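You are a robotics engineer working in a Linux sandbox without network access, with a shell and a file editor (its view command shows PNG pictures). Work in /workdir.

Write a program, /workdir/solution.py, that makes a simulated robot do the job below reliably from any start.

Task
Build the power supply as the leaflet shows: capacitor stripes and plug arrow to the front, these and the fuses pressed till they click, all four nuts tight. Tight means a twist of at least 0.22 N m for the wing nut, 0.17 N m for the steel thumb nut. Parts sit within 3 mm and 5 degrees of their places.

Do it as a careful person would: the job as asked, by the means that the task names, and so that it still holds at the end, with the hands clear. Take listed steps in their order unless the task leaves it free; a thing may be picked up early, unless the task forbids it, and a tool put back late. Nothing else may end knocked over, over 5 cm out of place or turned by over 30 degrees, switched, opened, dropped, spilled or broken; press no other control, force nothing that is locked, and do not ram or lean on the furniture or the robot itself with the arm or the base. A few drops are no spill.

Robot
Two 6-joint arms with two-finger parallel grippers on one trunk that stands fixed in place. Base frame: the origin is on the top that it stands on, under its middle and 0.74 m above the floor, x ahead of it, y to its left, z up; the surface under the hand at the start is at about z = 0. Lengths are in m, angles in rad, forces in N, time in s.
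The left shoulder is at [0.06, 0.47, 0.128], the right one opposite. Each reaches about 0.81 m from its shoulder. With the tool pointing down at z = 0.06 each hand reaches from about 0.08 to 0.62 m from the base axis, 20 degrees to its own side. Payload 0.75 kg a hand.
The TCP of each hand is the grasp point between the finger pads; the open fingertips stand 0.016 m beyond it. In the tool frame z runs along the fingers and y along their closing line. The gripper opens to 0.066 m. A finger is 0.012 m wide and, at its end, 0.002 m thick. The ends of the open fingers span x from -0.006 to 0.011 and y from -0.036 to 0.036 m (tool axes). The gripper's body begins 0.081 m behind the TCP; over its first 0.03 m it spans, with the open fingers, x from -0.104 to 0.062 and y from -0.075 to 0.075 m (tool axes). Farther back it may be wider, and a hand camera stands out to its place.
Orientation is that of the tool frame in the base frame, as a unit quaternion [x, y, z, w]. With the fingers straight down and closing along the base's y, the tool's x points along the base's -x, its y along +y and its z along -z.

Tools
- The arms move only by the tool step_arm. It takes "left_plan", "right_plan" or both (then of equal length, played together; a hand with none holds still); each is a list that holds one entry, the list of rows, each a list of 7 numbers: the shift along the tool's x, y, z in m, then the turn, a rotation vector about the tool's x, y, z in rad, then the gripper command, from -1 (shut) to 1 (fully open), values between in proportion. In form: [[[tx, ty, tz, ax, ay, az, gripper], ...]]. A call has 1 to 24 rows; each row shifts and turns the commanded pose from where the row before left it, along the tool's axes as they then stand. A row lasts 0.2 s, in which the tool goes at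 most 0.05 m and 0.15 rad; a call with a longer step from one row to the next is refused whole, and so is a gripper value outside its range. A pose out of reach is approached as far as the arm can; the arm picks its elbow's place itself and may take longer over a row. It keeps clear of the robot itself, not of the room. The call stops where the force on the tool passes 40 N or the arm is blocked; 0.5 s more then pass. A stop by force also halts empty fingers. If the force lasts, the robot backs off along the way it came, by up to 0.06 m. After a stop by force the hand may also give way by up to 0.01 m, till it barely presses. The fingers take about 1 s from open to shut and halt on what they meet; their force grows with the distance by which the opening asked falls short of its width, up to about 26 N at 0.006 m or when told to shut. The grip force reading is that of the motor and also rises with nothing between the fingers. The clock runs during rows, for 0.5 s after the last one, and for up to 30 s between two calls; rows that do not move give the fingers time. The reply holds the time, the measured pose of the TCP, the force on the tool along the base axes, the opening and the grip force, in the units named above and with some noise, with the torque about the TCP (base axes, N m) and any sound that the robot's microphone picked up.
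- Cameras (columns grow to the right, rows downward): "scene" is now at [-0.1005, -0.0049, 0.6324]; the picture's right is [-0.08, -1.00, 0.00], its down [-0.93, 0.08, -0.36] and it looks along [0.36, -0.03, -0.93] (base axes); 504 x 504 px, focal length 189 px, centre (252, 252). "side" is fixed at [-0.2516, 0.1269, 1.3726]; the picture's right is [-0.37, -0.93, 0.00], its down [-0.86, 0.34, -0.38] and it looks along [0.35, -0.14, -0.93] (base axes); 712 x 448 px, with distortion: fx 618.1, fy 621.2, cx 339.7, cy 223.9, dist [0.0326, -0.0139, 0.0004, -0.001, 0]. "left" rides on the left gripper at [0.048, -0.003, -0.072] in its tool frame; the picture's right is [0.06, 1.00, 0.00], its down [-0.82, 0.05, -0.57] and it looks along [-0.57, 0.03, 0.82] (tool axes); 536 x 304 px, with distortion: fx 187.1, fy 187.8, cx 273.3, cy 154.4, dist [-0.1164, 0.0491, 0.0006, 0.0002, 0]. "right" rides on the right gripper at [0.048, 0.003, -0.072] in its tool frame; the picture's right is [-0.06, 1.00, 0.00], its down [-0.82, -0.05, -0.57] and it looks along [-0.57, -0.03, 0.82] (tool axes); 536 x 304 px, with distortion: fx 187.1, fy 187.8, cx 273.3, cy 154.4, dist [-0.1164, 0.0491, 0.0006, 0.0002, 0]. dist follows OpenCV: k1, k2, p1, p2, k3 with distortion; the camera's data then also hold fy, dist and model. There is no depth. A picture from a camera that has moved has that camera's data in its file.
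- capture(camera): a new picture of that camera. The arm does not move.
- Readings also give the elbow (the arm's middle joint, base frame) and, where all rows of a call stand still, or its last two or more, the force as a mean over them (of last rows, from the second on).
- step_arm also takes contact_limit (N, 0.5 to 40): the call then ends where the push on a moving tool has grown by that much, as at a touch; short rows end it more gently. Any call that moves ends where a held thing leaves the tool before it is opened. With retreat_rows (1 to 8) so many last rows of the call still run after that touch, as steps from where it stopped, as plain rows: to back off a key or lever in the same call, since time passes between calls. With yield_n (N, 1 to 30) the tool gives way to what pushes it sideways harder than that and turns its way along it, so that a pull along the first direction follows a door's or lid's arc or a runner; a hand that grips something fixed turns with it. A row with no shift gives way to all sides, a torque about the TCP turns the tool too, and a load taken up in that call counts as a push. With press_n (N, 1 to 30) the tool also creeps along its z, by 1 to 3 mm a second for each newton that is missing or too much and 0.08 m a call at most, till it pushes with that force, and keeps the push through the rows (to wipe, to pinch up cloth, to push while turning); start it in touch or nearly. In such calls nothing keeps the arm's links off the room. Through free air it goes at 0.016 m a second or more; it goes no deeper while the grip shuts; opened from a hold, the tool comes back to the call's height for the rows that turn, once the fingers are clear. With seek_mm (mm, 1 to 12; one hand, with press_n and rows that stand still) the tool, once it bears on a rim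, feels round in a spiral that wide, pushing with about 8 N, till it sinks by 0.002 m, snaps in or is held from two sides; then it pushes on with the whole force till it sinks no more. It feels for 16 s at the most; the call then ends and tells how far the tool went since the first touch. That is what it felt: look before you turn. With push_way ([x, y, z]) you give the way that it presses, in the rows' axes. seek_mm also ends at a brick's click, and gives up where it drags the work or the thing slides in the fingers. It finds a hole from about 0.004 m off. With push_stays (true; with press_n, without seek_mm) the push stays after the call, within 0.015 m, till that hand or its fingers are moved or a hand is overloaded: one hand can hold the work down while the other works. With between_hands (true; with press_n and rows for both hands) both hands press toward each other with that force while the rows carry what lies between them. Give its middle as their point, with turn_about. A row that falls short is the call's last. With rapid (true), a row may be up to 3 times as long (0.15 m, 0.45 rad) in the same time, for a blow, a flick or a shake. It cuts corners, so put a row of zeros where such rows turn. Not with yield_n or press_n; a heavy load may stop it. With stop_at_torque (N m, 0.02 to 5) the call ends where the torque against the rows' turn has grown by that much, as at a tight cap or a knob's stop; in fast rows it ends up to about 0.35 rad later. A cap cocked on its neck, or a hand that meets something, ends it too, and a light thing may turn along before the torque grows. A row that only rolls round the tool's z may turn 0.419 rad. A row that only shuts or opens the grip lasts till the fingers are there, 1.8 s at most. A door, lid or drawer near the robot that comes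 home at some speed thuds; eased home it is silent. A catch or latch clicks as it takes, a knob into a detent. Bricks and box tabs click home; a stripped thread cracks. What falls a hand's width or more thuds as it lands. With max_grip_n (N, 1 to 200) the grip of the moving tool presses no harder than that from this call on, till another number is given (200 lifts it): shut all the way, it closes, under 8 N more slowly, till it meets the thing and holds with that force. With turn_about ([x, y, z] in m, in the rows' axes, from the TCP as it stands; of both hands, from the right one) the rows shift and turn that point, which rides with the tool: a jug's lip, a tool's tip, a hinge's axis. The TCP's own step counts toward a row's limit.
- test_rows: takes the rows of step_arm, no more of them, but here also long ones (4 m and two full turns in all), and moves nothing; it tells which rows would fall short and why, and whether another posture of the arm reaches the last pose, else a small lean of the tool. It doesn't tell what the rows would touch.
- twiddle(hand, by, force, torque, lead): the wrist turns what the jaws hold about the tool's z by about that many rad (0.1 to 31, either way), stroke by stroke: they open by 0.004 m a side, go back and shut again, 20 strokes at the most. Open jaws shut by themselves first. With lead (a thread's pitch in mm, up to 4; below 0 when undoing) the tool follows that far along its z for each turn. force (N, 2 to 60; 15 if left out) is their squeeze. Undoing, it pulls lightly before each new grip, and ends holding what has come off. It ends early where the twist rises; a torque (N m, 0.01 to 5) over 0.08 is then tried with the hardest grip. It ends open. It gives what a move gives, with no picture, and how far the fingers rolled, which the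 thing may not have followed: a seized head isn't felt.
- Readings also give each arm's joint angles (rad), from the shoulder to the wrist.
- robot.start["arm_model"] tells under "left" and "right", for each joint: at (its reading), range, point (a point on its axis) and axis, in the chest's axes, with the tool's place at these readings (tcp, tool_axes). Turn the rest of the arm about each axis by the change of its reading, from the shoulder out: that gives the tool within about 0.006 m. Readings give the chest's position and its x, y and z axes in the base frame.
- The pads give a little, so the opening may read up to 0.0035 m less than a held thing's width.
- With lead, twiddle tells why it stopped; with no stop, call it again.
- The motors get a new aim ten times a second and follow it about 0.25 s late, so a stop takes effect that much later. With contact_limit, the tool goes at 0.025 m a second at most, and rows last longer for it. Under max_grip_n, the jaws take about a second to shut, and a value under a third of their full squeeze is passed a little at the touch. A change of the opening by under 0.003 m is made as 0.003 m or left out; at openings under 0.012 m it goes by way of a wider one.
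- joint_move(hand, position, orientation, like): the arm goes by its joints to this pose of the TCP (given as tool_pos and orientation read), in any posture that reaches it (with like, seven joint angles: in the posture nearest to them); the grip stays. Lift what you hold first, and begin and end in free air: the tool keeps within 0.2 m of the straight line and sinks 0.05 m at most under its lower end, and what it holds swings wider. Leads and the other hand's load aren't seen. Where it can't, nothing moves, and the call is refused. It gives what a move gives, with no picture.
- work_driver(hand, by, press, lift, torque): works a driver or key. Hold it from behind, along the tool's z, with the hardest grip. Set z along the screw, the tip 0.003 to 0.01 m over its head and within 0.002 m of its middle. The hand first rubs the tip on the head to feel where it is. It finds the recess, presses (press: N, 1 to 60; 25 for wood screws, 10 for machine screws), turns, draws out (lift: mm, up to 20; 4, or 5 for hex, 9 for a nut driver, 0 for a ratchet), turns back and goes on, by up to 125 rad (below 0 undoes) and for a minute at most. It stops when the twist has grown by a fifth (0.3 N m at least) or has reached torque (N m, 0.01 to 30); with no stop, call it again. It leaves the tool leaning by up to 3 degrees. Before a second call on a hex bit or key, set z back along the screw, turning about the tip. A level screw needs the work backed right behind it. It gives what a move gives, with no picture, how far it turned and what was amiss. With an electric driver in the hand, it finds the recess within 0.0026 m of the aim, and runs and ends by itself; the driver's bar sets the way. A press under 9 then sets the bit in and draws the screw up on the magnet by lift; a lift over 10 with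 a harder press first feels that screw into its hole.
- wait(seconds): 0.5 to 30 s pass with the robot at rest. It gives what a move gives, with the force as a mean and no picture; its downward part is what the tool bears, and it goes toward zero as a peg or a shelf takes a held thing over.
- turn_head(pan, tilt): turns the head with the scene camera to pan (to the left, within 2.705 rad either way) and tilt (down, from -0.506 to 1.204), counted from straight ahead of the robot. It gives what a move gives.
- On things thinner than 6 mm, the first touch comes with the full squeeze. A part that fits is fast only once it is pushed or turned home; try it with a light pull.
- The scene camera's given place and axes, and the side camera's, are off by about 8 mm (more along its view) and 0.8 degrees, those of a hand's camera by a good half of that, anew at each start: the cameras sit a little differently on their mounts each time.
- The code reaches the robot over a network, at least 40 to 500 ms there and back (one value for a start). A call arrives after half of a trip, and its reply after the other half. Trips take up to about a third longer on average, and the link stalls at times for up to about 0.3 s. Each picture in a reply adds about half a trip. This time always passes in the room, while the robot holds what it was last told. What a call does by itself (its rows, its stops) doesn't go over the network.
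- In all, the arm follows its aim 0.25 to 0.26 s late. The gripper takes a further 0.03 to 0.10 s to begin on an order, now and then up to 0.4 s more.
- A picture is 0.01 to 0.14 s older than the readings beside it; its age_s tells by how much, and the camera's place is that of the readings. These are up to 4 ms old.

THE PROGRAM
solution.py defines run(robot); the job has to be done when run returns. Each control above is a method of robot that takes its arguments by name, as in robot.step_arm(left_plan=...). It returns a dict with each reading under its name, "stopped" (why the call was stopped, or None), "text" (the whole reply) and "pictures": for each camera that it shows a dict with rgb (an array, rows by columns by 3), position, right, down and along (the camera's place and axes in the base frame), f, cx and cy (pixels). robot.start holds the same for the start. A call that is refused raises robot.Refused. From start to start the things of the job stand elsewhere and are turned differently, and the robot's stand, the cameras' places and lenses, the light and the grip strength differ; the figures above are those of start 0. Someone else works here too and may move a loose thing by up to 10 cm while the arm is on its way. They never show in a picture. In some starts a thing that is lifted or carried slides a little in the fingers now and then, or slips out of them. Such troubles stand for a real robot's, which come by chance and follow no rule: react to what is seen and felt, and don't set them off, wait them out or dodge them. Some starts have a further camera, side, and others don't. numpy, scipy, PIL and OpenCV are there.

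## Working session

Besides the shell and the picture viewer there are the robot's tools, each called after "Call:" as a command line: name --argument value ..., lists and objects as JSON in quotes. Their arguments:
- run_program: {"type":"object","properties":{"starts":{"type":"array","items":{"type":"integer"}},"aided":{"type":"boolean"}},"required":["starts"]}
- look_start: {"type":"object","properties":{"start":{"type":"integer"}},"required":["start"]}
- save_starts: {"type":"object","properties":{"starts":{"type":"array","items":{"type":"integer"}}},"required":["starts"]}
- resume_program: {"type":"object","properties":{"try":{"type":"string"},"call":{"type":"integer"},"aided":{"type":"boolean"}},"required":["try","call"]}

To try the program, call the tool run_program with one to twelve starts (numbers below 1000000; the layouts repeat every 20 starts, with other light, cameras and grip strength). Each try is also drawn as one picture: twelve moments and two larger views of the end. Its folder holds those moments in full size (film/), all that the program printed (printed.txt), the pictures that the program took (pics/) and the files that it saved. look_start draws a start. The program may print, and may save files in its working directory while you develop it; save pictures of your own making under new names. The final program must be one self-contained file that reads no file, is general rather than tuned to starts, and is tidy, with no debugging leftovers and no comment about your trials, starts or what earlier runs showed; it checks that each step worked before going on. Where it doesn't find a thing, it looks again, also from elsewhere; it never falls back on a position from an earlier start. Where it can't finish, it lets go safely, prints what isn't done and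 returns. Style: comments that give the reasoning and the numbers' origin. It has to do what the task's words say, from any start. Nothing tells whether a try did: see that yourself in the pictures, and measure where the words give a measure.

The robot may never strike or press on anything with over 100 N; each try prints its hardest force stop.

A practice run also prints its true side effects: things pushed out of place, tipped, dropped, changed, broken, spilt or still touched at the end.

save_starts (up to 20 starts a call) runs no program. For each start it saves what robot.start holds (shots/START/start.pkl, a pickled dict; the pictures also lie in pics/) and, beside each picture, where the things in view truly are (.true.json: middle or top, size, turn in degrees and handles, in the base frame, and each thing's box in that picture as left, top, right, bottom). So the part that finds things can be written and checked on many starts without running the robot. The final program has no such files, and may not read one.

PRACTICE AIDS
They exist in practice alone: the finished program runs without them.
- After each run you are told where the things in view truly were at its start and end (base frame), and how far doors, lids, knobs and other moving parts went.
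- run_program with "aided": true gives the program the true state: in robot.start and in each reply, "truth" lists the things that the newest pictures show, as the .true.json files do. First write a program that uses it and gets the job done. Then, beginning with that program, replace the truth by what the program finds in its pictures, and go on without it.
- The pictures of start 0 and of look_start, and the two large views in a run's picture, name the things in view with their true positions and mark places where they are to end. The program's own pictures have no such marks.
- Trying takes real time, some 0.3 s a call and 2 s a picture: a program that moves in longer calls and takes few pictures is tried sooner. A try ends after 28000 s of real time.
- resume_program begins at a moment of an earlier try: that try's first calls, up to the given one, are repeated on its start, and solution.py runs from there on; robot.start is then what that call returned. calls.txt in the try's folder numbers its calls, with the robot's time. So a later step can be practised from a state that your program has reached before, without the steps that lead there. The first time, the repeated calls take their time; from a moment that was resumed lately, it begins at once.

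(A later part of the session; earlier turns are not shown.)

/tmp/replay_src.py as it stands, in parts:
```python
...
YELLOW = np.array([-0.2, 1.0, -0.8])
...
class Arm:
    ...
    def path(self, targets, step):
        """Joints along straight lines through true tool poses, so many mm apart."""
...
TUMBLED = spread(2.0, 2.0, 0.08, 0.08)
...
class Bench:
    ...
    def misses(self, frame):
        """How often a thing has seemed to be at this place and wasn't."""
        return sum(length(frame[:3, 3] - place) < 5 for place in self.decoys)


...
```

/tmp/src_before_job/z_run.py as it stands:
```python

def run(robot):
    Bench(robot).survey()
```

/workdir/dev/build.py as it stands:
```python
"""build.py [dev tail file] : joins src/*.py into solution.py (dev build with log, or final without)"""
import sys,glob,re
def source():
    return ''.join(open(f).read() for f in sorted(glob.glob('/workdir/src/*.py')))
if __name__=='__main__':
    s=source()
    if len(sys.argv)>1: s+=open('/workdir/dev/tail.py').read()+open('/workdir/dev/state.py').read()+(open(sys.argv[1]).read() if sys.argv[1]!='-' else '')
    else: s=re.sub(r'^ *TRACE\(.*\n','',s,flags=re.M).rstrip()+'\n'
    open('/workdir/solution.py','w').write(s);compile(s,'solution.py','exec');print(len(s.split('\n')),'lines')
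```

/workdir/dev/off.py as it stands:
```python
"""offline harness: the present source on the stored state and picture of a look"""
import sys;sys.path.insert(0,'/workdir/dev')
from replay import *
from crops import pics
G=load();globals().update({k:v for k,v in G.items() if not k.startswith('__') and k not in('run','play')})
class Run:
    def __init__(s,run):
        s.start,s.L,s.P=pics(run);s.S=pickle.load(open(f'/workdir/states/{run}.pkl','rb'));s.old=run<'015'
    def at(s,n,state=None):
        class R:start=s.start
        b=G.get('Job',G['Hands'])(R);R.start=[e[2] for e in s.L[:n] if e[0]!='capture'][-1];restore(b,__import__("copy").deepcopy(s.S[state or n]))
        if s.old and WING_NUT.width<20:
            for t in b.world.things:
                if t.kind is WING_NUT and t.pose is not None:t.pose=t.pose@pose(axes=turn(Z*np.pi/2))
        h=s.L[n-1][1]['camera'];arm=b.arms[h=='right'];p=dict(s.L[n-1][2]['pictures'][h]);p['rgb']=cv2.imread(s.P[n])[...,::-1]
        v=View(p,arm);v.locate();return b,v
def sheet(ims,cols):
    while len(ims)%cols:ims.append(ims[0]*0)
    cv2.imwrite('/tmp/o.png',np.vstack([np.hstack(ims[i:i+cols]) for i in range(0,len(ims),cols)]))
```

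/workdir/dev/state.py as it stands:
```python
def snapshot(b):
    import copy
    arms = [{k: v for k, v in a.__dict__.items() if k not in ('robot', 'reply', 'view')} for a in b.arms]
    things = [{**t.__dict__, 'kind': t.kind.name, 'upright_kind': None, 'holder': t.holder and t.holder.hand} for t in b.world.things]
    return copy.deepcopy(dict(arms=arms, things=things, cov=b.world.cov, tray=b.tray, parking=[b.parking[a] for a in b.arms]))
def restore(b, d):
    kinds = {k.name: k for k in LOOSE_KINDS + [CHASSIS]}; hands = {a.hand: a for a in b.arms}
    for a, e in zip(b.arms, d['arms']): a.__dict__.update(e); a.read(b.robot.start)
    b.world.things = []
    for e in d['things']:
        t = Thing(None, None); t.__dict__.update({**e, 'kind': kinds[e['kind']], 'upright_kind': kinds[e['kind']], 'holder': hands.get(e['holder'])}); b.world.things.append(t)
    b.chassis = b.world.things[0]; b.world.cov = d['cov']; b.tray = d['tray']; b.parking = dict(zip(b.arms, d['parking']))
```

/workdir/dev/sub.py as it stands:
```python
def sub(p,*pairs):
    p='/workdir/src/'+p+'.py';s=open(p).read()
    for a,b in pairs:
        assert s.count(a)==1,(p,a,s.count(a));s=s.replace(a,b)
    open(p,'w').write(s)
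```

```bash
cd /workdir && cat src/i_job.py src/z_run.py; cat /tmp/t.py; cat dev/exp_disc.py
```

```text
# ---------------------------------------------------------------------------------------------
# The job.
# ---------------------------------------------------------------------------------------------
class Seat:
    """A part's place on the chassis or the board. Its entry is the height over it at which the two first meet."""

    def __init__(self, kind, base, place, entry, angle=0.0):
        self.kind, self.base, self.place, self.entry = kind, base, pose(place, turn(Z * angle)), entry


def leaflet():
    """All seats, in the leaflet's order. The heights are the thicknesses of the parts below, added up."""
    studs = [(x, y + BOARD_PLACE[1], top) for (x, y), top in zip(CORNERS, STUD_TOPS)]
    on_board = BOARD_PLACE[2] + BOARD_TOP
    return [
        *(Seat(kind, CHASSIS, (x, y, z), BOLT_TOP - z)
          for kind, z in ((PAD, 0), (TRANSFORMER, 3), (DISC, 30.6), (WING_NUT, 33.7)) for x, y in BOLTS),
        *(Seat(SPACER, CHASSIS, (x, y, 0), top) for x, y, top in studs),
        Seat(BOARD, CHASSIS, BOARD_PLACE, max(STUD_TOPS) - BOARD_PLACE[2]),
        *(Seat(THUMB_NUT, CHASSIS, (x, y, on_board), top - on_board) for x, y, top in studs[:2]),
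        *(Seat(FUSE, BOARD, (x, y, 9), 6, np.pi / 2) for x, y in FUSE_CLIPS),
        *(Seat(CAPACITOR, BOARD, (x, y, BOARD_TOP), 4.5) for x, y in CAPACITOR_RINGS),
        Seat(PLUG, BOARD, (*PLUG_SOCKET, BOARD_TOP), 7)]


SKEW = np.radians(5)  # allowed by the task
TIGHT = {WING_NUT: 0.22, THUMB_NUT: 0.17}  # N m, from the task
# The turn after which a nut offers the same grip again (two wings, ten flats), and the opening
# with which the fingers pass round it.
REGRIP = {WING_NUT: (np.pi, 44), THUMB_NUT: (np.pi / 5, 33)}
STROKE = (-2.85, 1.6)  # rad; the wrist's range is 3.05 either way, and the rest is kept for tightening
RUN_DOWN = 38.0  # rad; either nut takes six turns from the thread's start to its seat
SNUG = 0.12  # N m; three times what the wrist's friction reads
# How high a push fit stands over its seat before the click, and from where down it is surely in its guide.
PUSH_FITS = {FUSE: (3.0, 4.8), CAPACITOR: (1.1, 3.2), PLUG: (1.5, 5.9)}


class Job(Hands):
    """Mounts the parts one by one."""

    def __init__(self, robot):
        super().__init__(robot)
        self.seats = leaflet()  # those still empty; the first is being worked on
        self.spin = 0.0  # which of its like ways round the held part is to go in

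    def build(self):
        self.survey()
        while self.seats:
            self.mount(next(t for t in self.world.things if t.kind is self.seats[0].kind and not t.mounted))
            self.seats.pop(0)

    def mount(self, thing):
        """Takes a part to its seat and makes it fast; after a mishap, begins again from where the part then is."""
        fit = self.start_nut if thing.kind in TIGHT else self.press_in if thing.kind in PUSH_FITS else self.slip_on
        fitted = False
        TRACE('say', '=====', thing.kind.name)
        for _ in range(8):
            if thing.pose is None:
                self.find(thing)
            try:
                if not fitted:
                    self.use_arm_at(thing.pose[:3, 3])
                    if thing.kind in RIGHTED:
                        self.turn_up(thing)
                        continue
                    self.pick(thing, self.best_grip(thing, self.seat()))
                    fit(thing)
                    fitted = True
                if thing.kind in TIGHT:
                    self.screw_down(thing)
                return
            except Failed as mishap:
                print(f"Trying again: {mishap}")
                TRACE('say', 'MISHAP', mishap)
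                self.recover()
        raise Failed(f"the {thing.kind.name} could not be fitted")

    def recover(self):
        try:
            self.free_hand()
        except Failed:  # the thing may slip out while it is being laid down
            self.free_hand()

    # Bringing a part to its seat

    def base(self):
        return next(thing for thing in self.world.things if thing.kind is self.seats[0].base)

    def seat(self):
        return self.base().pose @ self.seats[0].place

    def target(self, height=0.0):
        """The tool's pose with the held part so high over its seat."""
        return raised(spun(self.seat(), self.spin), height) @ inverse(self.held.pose)

    def offset(self):
        """Where the held part is, counted from its seat."""
        return self.held.where()[:3, 3] - self.seat()[:3, 3]

    def skew(self, thing):
        """How far a part is turned from its seat."""
        return abs(heading(inverse(spun(self.seat(), self.spin)) @ thing.where()))

    def bring(self, thing):
        """Carries the held part to just over its entry."""
        arm, entry = self.arm, self.seats[0].entry

        def merit(spin):
            tool = spun(self.seat(), spin) @ inverse(thing.pose)
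            if thing.kind in TIGHT:  # wound back, for a long first stroke
                return -abs(arm.clockwise * wrapped(arm.solve(tool, arm.joints)[5]) - STROKE[0] - 0.1)
            return self.merit(tool, thing.kind.width + 6, [thing, self.base()])

        self.spin = max(spins(0 if thing.kind in TIGHT else thing.kind.period), key=merit)
        arm.clicked = False
        self.travel(self.target(entry + 20))
        self.check_hold()
        if self.seen[self.base()] is False and thing.kind is not BOARD:  # the board hides what is under it
            self.world.jolt(12 * JOLT)  # something may have pushed the chassis
            self.look()
            TRACE('say', '  BASE NOT SEEN', self.seen[self.base()])
        self.go(self.target(entry + 4), step=3)
        self.check_hold()
        TRACE('say', '  over', self.seen[self.base()], self.offset())

    def lower(self, end, enough, within=np.inf):
        """Lowers the held part to so high over its seat; a click, or a stall under the second height, counts as well.

        The joints stop with half a mm of scatter, which is about the play. So a part that stalls,
        or ends farther aside than it may, is lifted and comes down again: first against its
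        miss, then also on a spiral round the aim, in case that is off.
        """
        entry, bias = self.seats[0].entry, np.zeros(3)
        for attempt in range(14):
            aside = 0.45 * np.sqrt(max(attempt - 2, 0)) * turn(Z * 2.4 * attempt) @ X
            for _ in range(20):
                height = self.offset()[2]
                # Past the threads' starts and steps, in the top 11 mm, the strides are longer.
                sank = self.step_down(pose(bias + aside) @ self.target(), height, end, 4 if height > entry - 11 else 8)
                TRACE('say', '  lower', attempt, self.offset(), self.arm.force.round(), '' if sank else 'STALL')
                self.check_grip()
                if not sank or self.offset()[2] < end + 1:
                    break
            miss = self.offset() - aside
            if self.arm.clicked or miss[2] < enough and abs(miss[:2]).max() < within + 0.1 * attempt:
                return
            bias[:2] -= np.clip(miss[:2] / 2, -0.6, 0.6)
            self.lift(5)
        raise Failed(f"the {self.held.kind.name} did not go down to its seat")

    def lift(self, height):
        self.arm.move(self.target(min(self.offset()[2], self.seats[0].entry + 1) + height), step=2.5)
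        self.world.jolt(JOLT / 2)
        self.check_hold()

    def leave(self, thing, height=0.0):
        """Lets go of the part at its seat, and looks that it is there; in doubt, again from higher up."""
        self.let_go(raised(spun(self.seat(), self.spin), height))
        thing.mounted = True
        for _ in range(2):
            self.world.jolt(JOLT)
            self.look()
            frames = [raised(thing.pose, rise) for rise in np.arange(-2, self.seats[0].entry + 3)]
            scores = self.world.matches(self.view, thing, frames)
            seated, jammed = scores[:5].max(), scores[5:].max()
            TRACE('say', '  left', self.seen.get(thing), seated, jammed, (inverse(self.seat()) @ thing.pose)[:3, 3])
            if jammed > seated + 0.2:  # by chance, a wrong height leads by 0.1 at the most
                thing.pose = frames[scores.argmax()]
                raise Failed(f"the {thing.kind.name} did not stay down")
            # A part on its seat scores 0.3 or more; only a white spacer on the pale chassis may score 0.1.
            if seated > (0.05 if thing.kind is SPACER else 0.22):
                return
            self.go(raised(self.arm.tool(), 15), step=6)
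        thing.lose()
        raise Failed(f"the {thing.kind.name} is not on its seat")

    def slip_on(self, thing):
        """Threads a part on its bolt or studs. The thin ones slide down the last mm, where the fingertips end."""
        self.bring(thing)
        under = TIP - thing.pose[2, 3]
        end = under + 1.5 if under > -1.5 else 0
        self.lower(end, end + 2.5)
        self.leave(thing)

    # Push fits

    def bear(self, target, forces):
        """Pushes down toward a pose, harder each time, till it clicks or the hand slides past the pose."""
        arm = self.arm
        for force in forces:
            if arm.clicked or arm.tool()[2, 3] < target[2, 3] - 2:
                break
            arm.push = force
            arm.move(raised(target, arm.tool()[2, 3] - target[2, 3] - 1), rest=2)
            TRACE('say', '  bear', arm.push, (arm.tool() - target)[:3, 3], arm.force.round())
        arm.relax()

    def press_in(self, thing):
        """Pushes a part home in the fingers and, if it slides in these before it clicks, with their tips."""
        arm, kind = self.arm, thing.kind
        proud, guided = PUSH_FITS[kind]
        self.bring(thing)
        for _ in range(4):
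            # The clips' end stops leave a fuse little play, and it tilts in the fingers rather than stall.
            self.lower(proud, guided, 0.6 if kind is FUSE else np.inf)
            if kind is CAPACITOR:  # after its click it can't be turned, so its stripe gets a last look
                self.check_hold()
                if self.skew(thing) > SKEW / 2:
                    self.lift(3)
                    continue
            self.bear(self.target(), (7, 12) if kind is FUSE else (10, 15, 20, 25))  # a fuse slides at 12 N
            if arm.clicked or kind is FUSE:
                break
            self.check_hold()
            if self.offset()[2] < proud + 2:
                break
            self.lift(6)
        else:
            raise Failed(f"the {kind.name} did not go into its socket")
        self.leave(thing, 0 if arm.clicked else proud)
        if not arm.clicked:
            arm.set_opening(0)
            top = pinch(self.seat(), heading(arm.tool()) + np.pi, kind.top + 0.5, MID_TIP)
            for forces in ((16, 23, 30), (22, 29, 35)):  # the task's push fits take 25 N at the most
                self.go(raised(top, proud + 3), step=4)
                self.touch_down(top)
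                self.bear(top, forces)
                self.go(raised(top, 15), step=5)
                if arm.clicked:
                    self.world.put(thing, spun(self.seat(), self.spin), JUST_PLACED)
                    return
            # It may have jammed aslant, so it is taken out, to be laid down and taken anew.
            self.world.doubt(thing, JUST_FOUND)
            self.pick(thing, self.best_grip(thing, self.seat()))
            raise Failed(f"the {kind.name} did not click")

    # Nuts

    def start_nut(self, nut):
        """Sets a nut on its thread and gives it a first stroke under a light push."""
        arm = self.arm
        self.bring(nut)
        for _ in range(4):
            # It rests on the thread's start (4.9 or 6.1 mm up) or on the chamfer (6.9), give or take 1.3.
            self.lower(-3, 8.2)
            arm.move(self.target(self.offset()[2] - 2))
            start = arm.wound()
            free = arm.roll(STROKE[1] - start, stop_at_torque=SNUG)
            TRACE('say', '  first stroke', free, self.offset(), arm.torque[2], arm.opening, arm.force.round())
            self.check_grip()
            # It has caught if it is now well under the chamfer; in doubt, a pull tells.
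            if free and (self.offset()[2] < 6.0 or not self.comes_up()):
                self.world.put(nut, raised(self.seat(), self.offset()[2]), JUST_PLACED)
                self.held, nut.mounted = None, True
                return
            arm.roll(start - arm.wound())
            self.lift(6)
        raise Failed(f"the {nut.kind.name} did not catch its thread")

    def regrip(self, nut, limit, ahead, height=0.0):
        """Lets go of the nut, which is so high over its seat, rolls back toward that limit and takes it again."""
        arm = self.arm
        period, opening = REGRIP[nut.kind]
        back = max((arm.wound() - limit) // period, 0) * period
        for _ in range(4):
            arm.set_opening(opening)
            arm.roll(-back)
            self.world.jolt(JOLT / 2)
            angle = heading(arm.tool()) + np.pi
            self.approach(lambda: pinch(self.seat(), angle, height + 3.5, ahead))
            if self.shut(nut.kind):
                return
            TRACE('say', '  MISGRIP', self.span)
            back = 0.8 * np.sign(arm.wound() + 1.5)  # it met the wings
        raise Failed(f"the fingers found no hold on the {nut.kind.name}")

    def is_down(self, nut):
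        """Whether a picture shows the nut in the fingers on its seat."""
        nut.pose = pose(self.seat()[:3, 3], turn(Z * heading(self.arm.tool())))
        self.look()
        return self.height_seen(nut, np.arange(-1, 7, 0.5))[0] < 2.5

    def screw_down(self, nut):
        """Runs a nut down stroke by stroke, and tightens it."""
        arm, turned, idle = self.arm, STROKE[1] - STROKE[0], [0.04]
        # The twist aimed at is well over the one asked for; it is lowered only if the grip can't bear it.
        margins = [1.45, 1.3, 1.2, 1.12]
        arm.relax()
        for _ in range(24):
            # The fingertips keep clear of the seat while they can; the finer thread sinks 1 mm in 8 rad.
            self.regrip(nut, STROKE[0], 1.0, np.clip((RUN_DOWN - turned) / 8, 0, 1.5))
            start = arm.wound()
            free = arm.roll(STROKE[1] - start, stop_at_torque=SNUG)
            turned += arm.wound() - start
            TRACE('say', '  stroke', turned, free, carry(inverse(arm.tool()), self.seat()[:3, 3]), arm.torque[2], self.span, arm.opening, arm.force.round())
            if free:
                idle.append(arm.torque[2])
            elif self.is_down(nut) or turned > 0.85 * RUN_DOWN:
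                self.regrip(nut, 0.0, 2.2)  # nearer the pads' edge, the twist would squeeze the nut out
                if self.tighten(np.clip(np.median(idle), 0.03, 0.1) + margins.pop(0) * TIGHT[nut.kind]):
                    arm.set_opening(REGRIP[nut.kind][1])
                    self.go(raised(arm.tool(), 30), step=6)
                    self.world.jolt(2 * JOLT)
                    self.look()
                    return
                if not margins:
                    break
        raise Failed(f"the {nut.kind.name} did not come tight")

    def tighten(self, twist):
        """Turns on in small steps till the wrist reads this twist. False if the grip gives way first.

        The seat takes up some 0.05 N m per step. A wing nut's hub slips at about 0.15 N m, and
        half a rad later the fingers bear on the wings.
        """
        arm = self.arm
        for _ in range(17):
            arm.roll(0.08, rest=1)
            readings = [arm.torque[2]]
            while len(readings) < 3 and np.mean(readings) > twist - 0.02:  # one reading is off by 0.025 N m
                arm.send([], rest=1)
                readings.append(arm.torque[2])
            TRACE('say', '  tighten', twist, np.array(readings), arm.opening, carry(inverse(arm.tool()), self.seat()[:3, 3]))
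            if abs(arm.opening - self.span) > 1.6:
                break
            if np.mean(readings) > twist:
                return True
        return False


def run(robot):
    job = Job(robot)
    try:
        job.build()
        job.park()
        print("The power supply is built.")
    except (Failed, robot.Refused) as reason:
        print(f"Stopped: {reason}. Not done: {', '.join(seat.kind.name for seat in job.seats) or 'parking the hands'}.")
        TRACE('say', 'STOPPED', traceback.format_exc())
        if job.chassis.pose is not None:
            try:
                job.recover()
                job.park()
            except (Failed, robot.Refused) as further:
                print(f"The hand stays where it is: {further}.")
import sys,json,collections,copy;sys.path.insert(0,'/workdir/dev')
from off import *
def use(cue,c):
    k=washer_kind('clamp disc',23,np.array(cue),c);DISC.edges,DISC.marks=k.edges,k.marks
CUES=[((-.2,1,-.8),.9),((-.7,1.7,-1.0),.9),((-.9,1.9,-1.0),.85),((-1.1,2.1,-1.0),.8)]
R=Run('032_start119');s,L,P=pics('038_start119')
HOOKS['candidate']=lambda k,sc,share,f:print('   cand',round(sc,2),round(share,2),f[:3,3],f[:3,2])
for cue in CUES:
    use(*cue);b,_=R.at(159);V=[];t=[t for t in b.world.things if t.kind is DISC and t.mounted][0];b.world.jolt(3*JOLT);t.lose();print(cue)
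    for n in (4,6,8,10):
        b.arms[0].read(L[n-2][2]);p=dict(L[n-1][2]['pictures']['left']);p['rgb']=cv2.imread(P[n])[...,::-1];V.append(View(p,b.arms[0]));b.world.observe(V[-1])
    w=V,DISC,t.last_place[:2]+120*np.array([[1,1],[1,-1],[-1,-1],[-1,1]]);b.search([t],V,(*b.upright_guesses(*w),*b.tumbled_guesses(*w)));print('  ->',t.pose is not None)
S=collections.defaultdict(list)
for s in range(87,99):
    run=f'029_start{s}';R=Run(run);cur=''
    for l in open(f'/workdir/runs/{run}/said.txt'):
        if '=====' in l:cur=l.split('===== ')[1].strip()
        if cur=='clamp disc' and ('confirm' in l or 'taken' in l or 'lifted' in l):
            b,v=R.at(int(l[1:].split()[0]));t=min([t for t in b.world.things if t.kind is DISC and t.pose is not None],key=lambda t:length(t.where()[:2,3]-v.arm.tool()[:2,3]))
            for cue in CUES:
                use(*cue);g=b.world.sight(v,DISC,t.where(v.joints),np.diag(spread(.6,.4,.005,.01)**2),b.world.solids());S[cue].append([g.share,*g.step[:3]])
for cue in CUES:
    a=np.array(S[cue]);d=(a-np.array(S[CUES[0]]))[:,1:];print(cue,np.percentile(a[:,0],[0,5,50]),d.mean(0),d.std(0),abs(d).max(0))

def experiment(robot):
    job = Job(robot); restore(job, pickle.load(open('/workdir/states/032_start119.pkl', 'rb'))[159]); job.seats = job.seats[4:6]
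    for a in job.arms: a.lose_aim()
    job.arm.grip = 53.4 / 33 - 1
    HOOKS['candidate'] = lambda k, s, share, f: TRACE('say', '   cand', s, share, f[:3, 3], turn_of(f[:3, :3]) * 57.3)
    disc = next(t for t in job.world.things if t.kind is DISC and t.mounted); job.world.jolt(3 * JOLT); disc.lose(); job.recover()
    job.mount(disc); job.rise(110)
```

```bash
cd /workdir && export OMP_NUM_THREADS=1 OPENBLAS_NUM_THREADS=1 && cp -r src keep/src_038 && python3 - <<'E'
import sys;sys.path.insert(0,'dev')
from sub import sub
sub('b_shape',("YELLOW = np.array([-0.2, 1.0, -0.8])","YELLOW = np.array([-0.9, 1.9, -1.0])  # against the tray, and against copper too"))
sub('c_kinds',('23, YELLOW, 0.9)','23, YELLOW, 0.85)'))
sub('g_bench',("""            # With height and tilt free, edges that belong to other things can make up two thirds.
            least = max(0.45 + 0.1 * self.misses(frame), 0.68 * (deviations is TUMBLED))
""","""            # With height and tilt free, edges that belong to other things can make up two thirds of a small part's.
            least = max(0.45 + 0.1 * self.misses(frame), (0.55 if kind.radius > 20 else 0.68) * (deviations is TUMBLED))
"""))
E
cat dev/surv.py; nproc; ls runs | tail -40; ls runs/029_start87 runs/029_start87/pics | head -20
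```

```text
"""surv.py RUN...: the present survey on a try's first pictures, against the true layout"""
import sys,os,time;sys.path.insert(0,'/workdir/dev')
from off import *
TRUE={'board':[(307,-330,15,0)],'transformer':[(203,153,5),(203,240,5)],'pad':[(327,153,14),(327,235,14)],'clamp disc':[(210,323,14),(320,323,14)],'plug':[(215,-323,5,-15)],'thumb nut':[(185,-173,5),(185,-227,5)],'capacitor':[(337,-173,5,35),(337,-228,5,-25)],'wing nut':[(268,195,5,77),(268,277,5,-78)],'spacer':[(x,y,5) for x in(235,280) for y in(-175,-223)],'fuse':[(183,-287,16,90),(183,-360,16,90)]}
def surveyed(run):
    if run<"015":del SURVEY[10:]
    s,L,P=pics(run);caps=sorted(P)
    class R:
        start=s
        def capture(camera):
            n=[c for c in caps if L[c-1][1]['camera']==camera][0];caps.remove(n);o=L[n-1][2];o['pictures'][camera]['rgb']=cv2.imread(P[n])[...,::-1]
            b.arms[camera=='right'].read([e[2] for e in L[:n] if e[0]!='capture'][-1]);return o
    Arm.follow=lambda *a,**k:True
    b=Bench(R);b.survey();return b
if __name__=='__main__':
  for run in sys.argv[1:]:
    if os.environ.get('K'):HOOKS['candidate']=lambda k,score,share,f:k.name in os.environ['K'] and (share>.3 or score>.7) and print('  ',k.name,round(score,2),round(share,2),f[:3,3].round(),np.degrees(heading(f)).round())
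    t0=time.time();b=surveyed(run);W=pose((266,-15,14))@inverse(b.chassis.pose);print(run,round(time.time()-t0),'s',end=' ')
    for t in b.world.things[1:]:
        if t.pose is None:print(t.kind.name,'MISSING',end='; ');continue
        F=W@t.pose;q=min(TRUE[t.kind.name],key=lambda q:length(F[:3,3]-q[:3]));a=wrapped(np.degrees(heading(F))-q[3],np.degrees(t.kind.period)) if len(q)>3 else 0
        if length(F[:3,3]-q[:3])>1.6 or abs(a)>3:print(t.kind.name,F[:3,3]-q[:3],round(a),end='; ')
    print()
1
029_start90
029_start91
029_start92
029_start93
029_start94
029_start95
029_start96
029_start97
029_start98
030_start100
030_start101
030_start102
030_start103
030_start104
030_start105
030_start106
030_start107
030_start108
030_start109
030_start110
030_start99
031_start111
031_start112
031_start113
031_start114
031_start115
031_start116
031_start117
031_start118
031_start119
031_start120
031_start121
031_start122
032_start119
033_start119
034_start119
035_start119
036_start119
037_start119
038_start119
runs/029_start87:
calls.txt
film
film.png
log.pkl
pics
printed.txt
said.txt
solution.py

runs/029_start87/pics:
000_left.json
000_left.png
000_right.json
000_right.png
000_scene.json
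000_scene.png
000_side.json
000_side.png
004_right.json
```

```bash
cd /workdir && export OMP_NUM_THREADS=1 OPENBLAS_NUM_THREADS=1 && time K="clamp disc" python3 dev/surv.py 029_start{87..98}; python3 dev/build.py dev/exp_disc.py
```

```text
   clamp disc 0.29 0.93 [201. 321.  15.] 0.0
   clamp disc 0.29 0.89 [311. 322.  14.] -0.0
029_start87 20 s 
   clamp disc 0.3 0.92 [214. 317.  14.] 0.0
   clamp disc 0.3 0.93 [324. 316.  15.] 0.0
   clamp disc 0.19 0.42 [216. 319.   6.] -0.0
029_start88 20 s 
   clamp disc 0.31 0.95 [317. 326.  15.] 0.0
   clamp disc 0.3 0.89 [207. 326.  14.] 0.0
   clamp disc 0.19 0.33 [208. 326.   6.] 0.0
029_start89 21 s 
   clamp disc 0.3 0.96 [324. 322.  15.] -0.0
   clamp disc 0.27 0.66 [214. 323.  15.] 0.0
029_start90 19 s capacitor MISSING; 
   clamp disc 0.29 0.94 [305. 331.  15.] -0.0
   clamp disc 0.28 0.82 [195. 331.  14.] 0.0
   clamp disc 0.16 0.32 [196. 332.   6.] 0.0
029_start91 19 s 
   clamp disc 0.3 0.92 [323. 325.  15.] -0.0
   clamp disc 0.29 0.86 [213. 325.  14.] 0.0
029_start92 20 s 
   clamp disc 0.29 0.88 [322. 322.  15.] -0.0
   clamp disc 0.28 0.89 [212. 322.  15.] 0.0
029_start93 20 s 
   clamp disc 0.3 0.93 [321. 322.  15.] -0.0
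   clamp disc 0.29 0.92 [211. 322.  14.] 0.0
029_start94 19 s 
   clamp disc 0.29 0.96 [310. 331.  15.] -0.0
   clamp disc 0.29 0.83 [199. 329.  15.] -0.0
029_start95 21 s 
   clamp disc 0.29 0.93 [217. 322.  14.] 0.0
   clamp disc 0.29 0.96 [328. 322.  14.] -0.0
   clamp disc 0.18 0.33 [218. 323.   6.] -0.0
029_start96 22 s 
   clamp disc 0.29 0.91 [322. 327.  14.] -0.0
   clamp disc 0.29 0.88 [212. 326.  14.] 0.0
029_start97 20 s 
   clamp disc 0.29 0.95 [321. 322.  15.] 0.0
   clamp disc 0.29 0.75 [210. 322.  14.] -0.0
   clamp disc 0.17 0.48 [212. 324.   6.] -0.0
029_start98 18 s 
2034 lines
real	3m58.768s
user	4m2.672s
sys	0m3.109s
```

Call:
resume_program --try "031_start119" --call 169

```text
start 119: the program ran to its end; ended at 323 s after 28 calls; force stops 0; side effects: none; picture: runs/039_start119/film.png
truly, at the start (base frame, m): red rubber pad middle [0.327, 0.235, 0.016], turned -90.0 degrees; ring transformer middle [0.203, 0.24, 0.019], turned -90.0 degrees; clamp disc middle [0.32, 0.323, 0.016], turned -90.0 degrees; red rubber pad middle [0.327, 0.153, 0.016], turned -90.0 degrees; ring transformer middle [0.203, 0.153, 0.019], turned -90.0 degrees; clamp disc middle [0.21, 0.323, 0.016], turned -90.0 degrees; white spacer middle [0.28, -0.175, 0.012], turned -90.0 degrees; white spacer middle [0.235, -0.175, 0.012], turned -90.0 degrees; white spacer middle [0.28, -0.223, 0.012], turned -90.0 degrees; white spacer middle [0.235, -0.223, 0.012], turned -90.0 degrees; regulator board middle [0.307, -0.33, 0.031], turned -90.0 degrees; wing nut middle [0.268, 0.277, 0.014], turned -78.0 degrees; wing nut middle [0.268, 0.195, 0.014], turned -103.0 degrees; steel thumb nut middle [0.185, -0.173, 0.012], turned -90.0 degrees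; steel thumb nut middle [0.185, -0.227, 0.012], turned -90.0 degrees; blue capacitor middle [0.337, -0.173, 0.025], turned -55.0 degrees
truly, at the end (base frame, m): red rubber pad middle [0.303, 0.056, 0.016], turned -90.0 degrees; ring transformer middle [0.303, 0.057, 0.031], turned -90.0 degrees; clamp disc middle [0.32, 0.323, 0.016], turned -90.0 degrees; red rubber pad middle [0.229, 0.058, 0.016], turned -93.0 degrees; ring transformer middle [0.229, 0.058, 0.031], turned -134.0 degrees; clamp disc middle [0.229, 0.056, 0.047], turned 65.0 degrees; white spacer middle [0.28, -0.175, 0.012], turned -90.0 degrees; white spacer middle [0.235, -0.175, 0.012], turned -90.0 degrees; white spacer middle [0.28, -0.223, 0.012], turned -90.0 degrees; white spacer middle [0.235, -0.223, 0.012], turned -90.0 degrees; regulator board middle [0.307, -0.33, 0.031], turned -90.0 degrees; wing nut middle [0.268, 0.277, 0.014], turned -78.0 degrees; wing nut middle [0.268, 0.195, 0.014], turned -103.0 degrees; steel thumb nut middle [0.185, -0.173, 0.012], turned -90.0 degrees; steel thumb nut middle [0.185, -0.227, 0.012], turned -90.0 degrees; blue capacitor middle [0.337, -0.173, 0.025], turned -55.0 degrees
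end 28 322.5 2
```

```bash
cd /workdir && cat runs/039_start119/said.txt | cut -c1-200; cat runs/039_start119/printed.txt | head
```

```text
[1 283s] free hand 53.7
[2 285s] ===== clamp disc
[10 296s]    cand -0.01 0.6 [219.93  62.37  52.81] [  4.32 -21.91 -82.  ]
[10 296s] FIND clamp disc False [225.39  58.96  44.6 ] (array([219.93,  62.37,  52.81]), array([  4.32, -21.91, -82.  ]))
[10 296s]   grip 1.31 [0. 0. 0.] 7.88 1.89
[12 301s]   confirm True 0.51
[12 301s]   approach 0 [ -0.75   5.04 -22.93]
[14 304s]   approach 1 [-0.46  0.48 -0.73]
[14 304s]   confirm True 0.43
[16 306s]   taken 43.9 [ 1.89  0.   15.18] [ 2.42  0.16 15.17]
[18 309s]   height clamp disc 0.0 0.44 0.44
[18 309s]   lifted 43.9 [ 2.42  0.16 15.16] [-0.35  0.21  0.  ]
[20 311s]   height clamp disc 0.0 0.34 0.34
[22 314s]   height clamp disc 0.0 0.42 0.42
[22 314s]   over True [ 0.14 -0.37 14.  ]
[23 316s]   lower 0 [ 0.82 -0.56 10.1 ] [-0. -0.  2.] 
[24 317s]   lower 0 [0.06 0.73 5.45] [ 0. -0.  2.] 
[25 319s]   lower 0 [0.09 0.86 2.  ] [ 0. -1.  3.] 
[27 321s]   left None 0.47 0.37 [ 0.02 -0.04 -0.  ]
end 28 322.5 2
```

View /workdir/runs/039_start119/film.png

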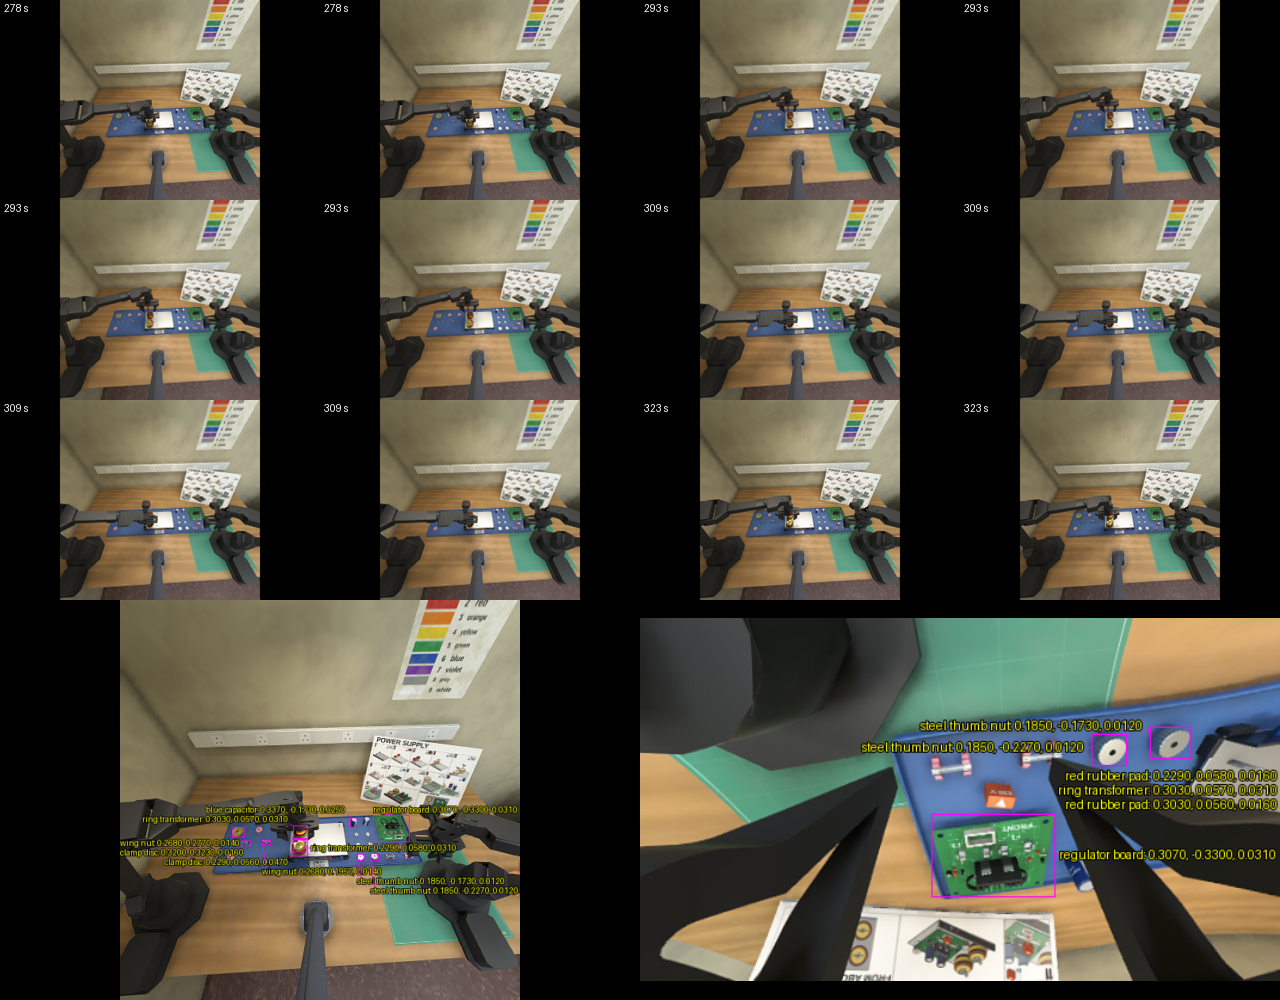

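```bash
cd /workdir && python3 dev/build.py && awk 'length>120' solution.py; grep -n -i "TRACE\|pickle\|open(\|trial\|start [0-9]" solution.py; cp solution.py keep/solution_040.py; cp -r src keep/src_040; python3 -m pyflakes solution.py 2>&1 | head
```

```text
1952 lines
python3.13: No module named pyflakes
```

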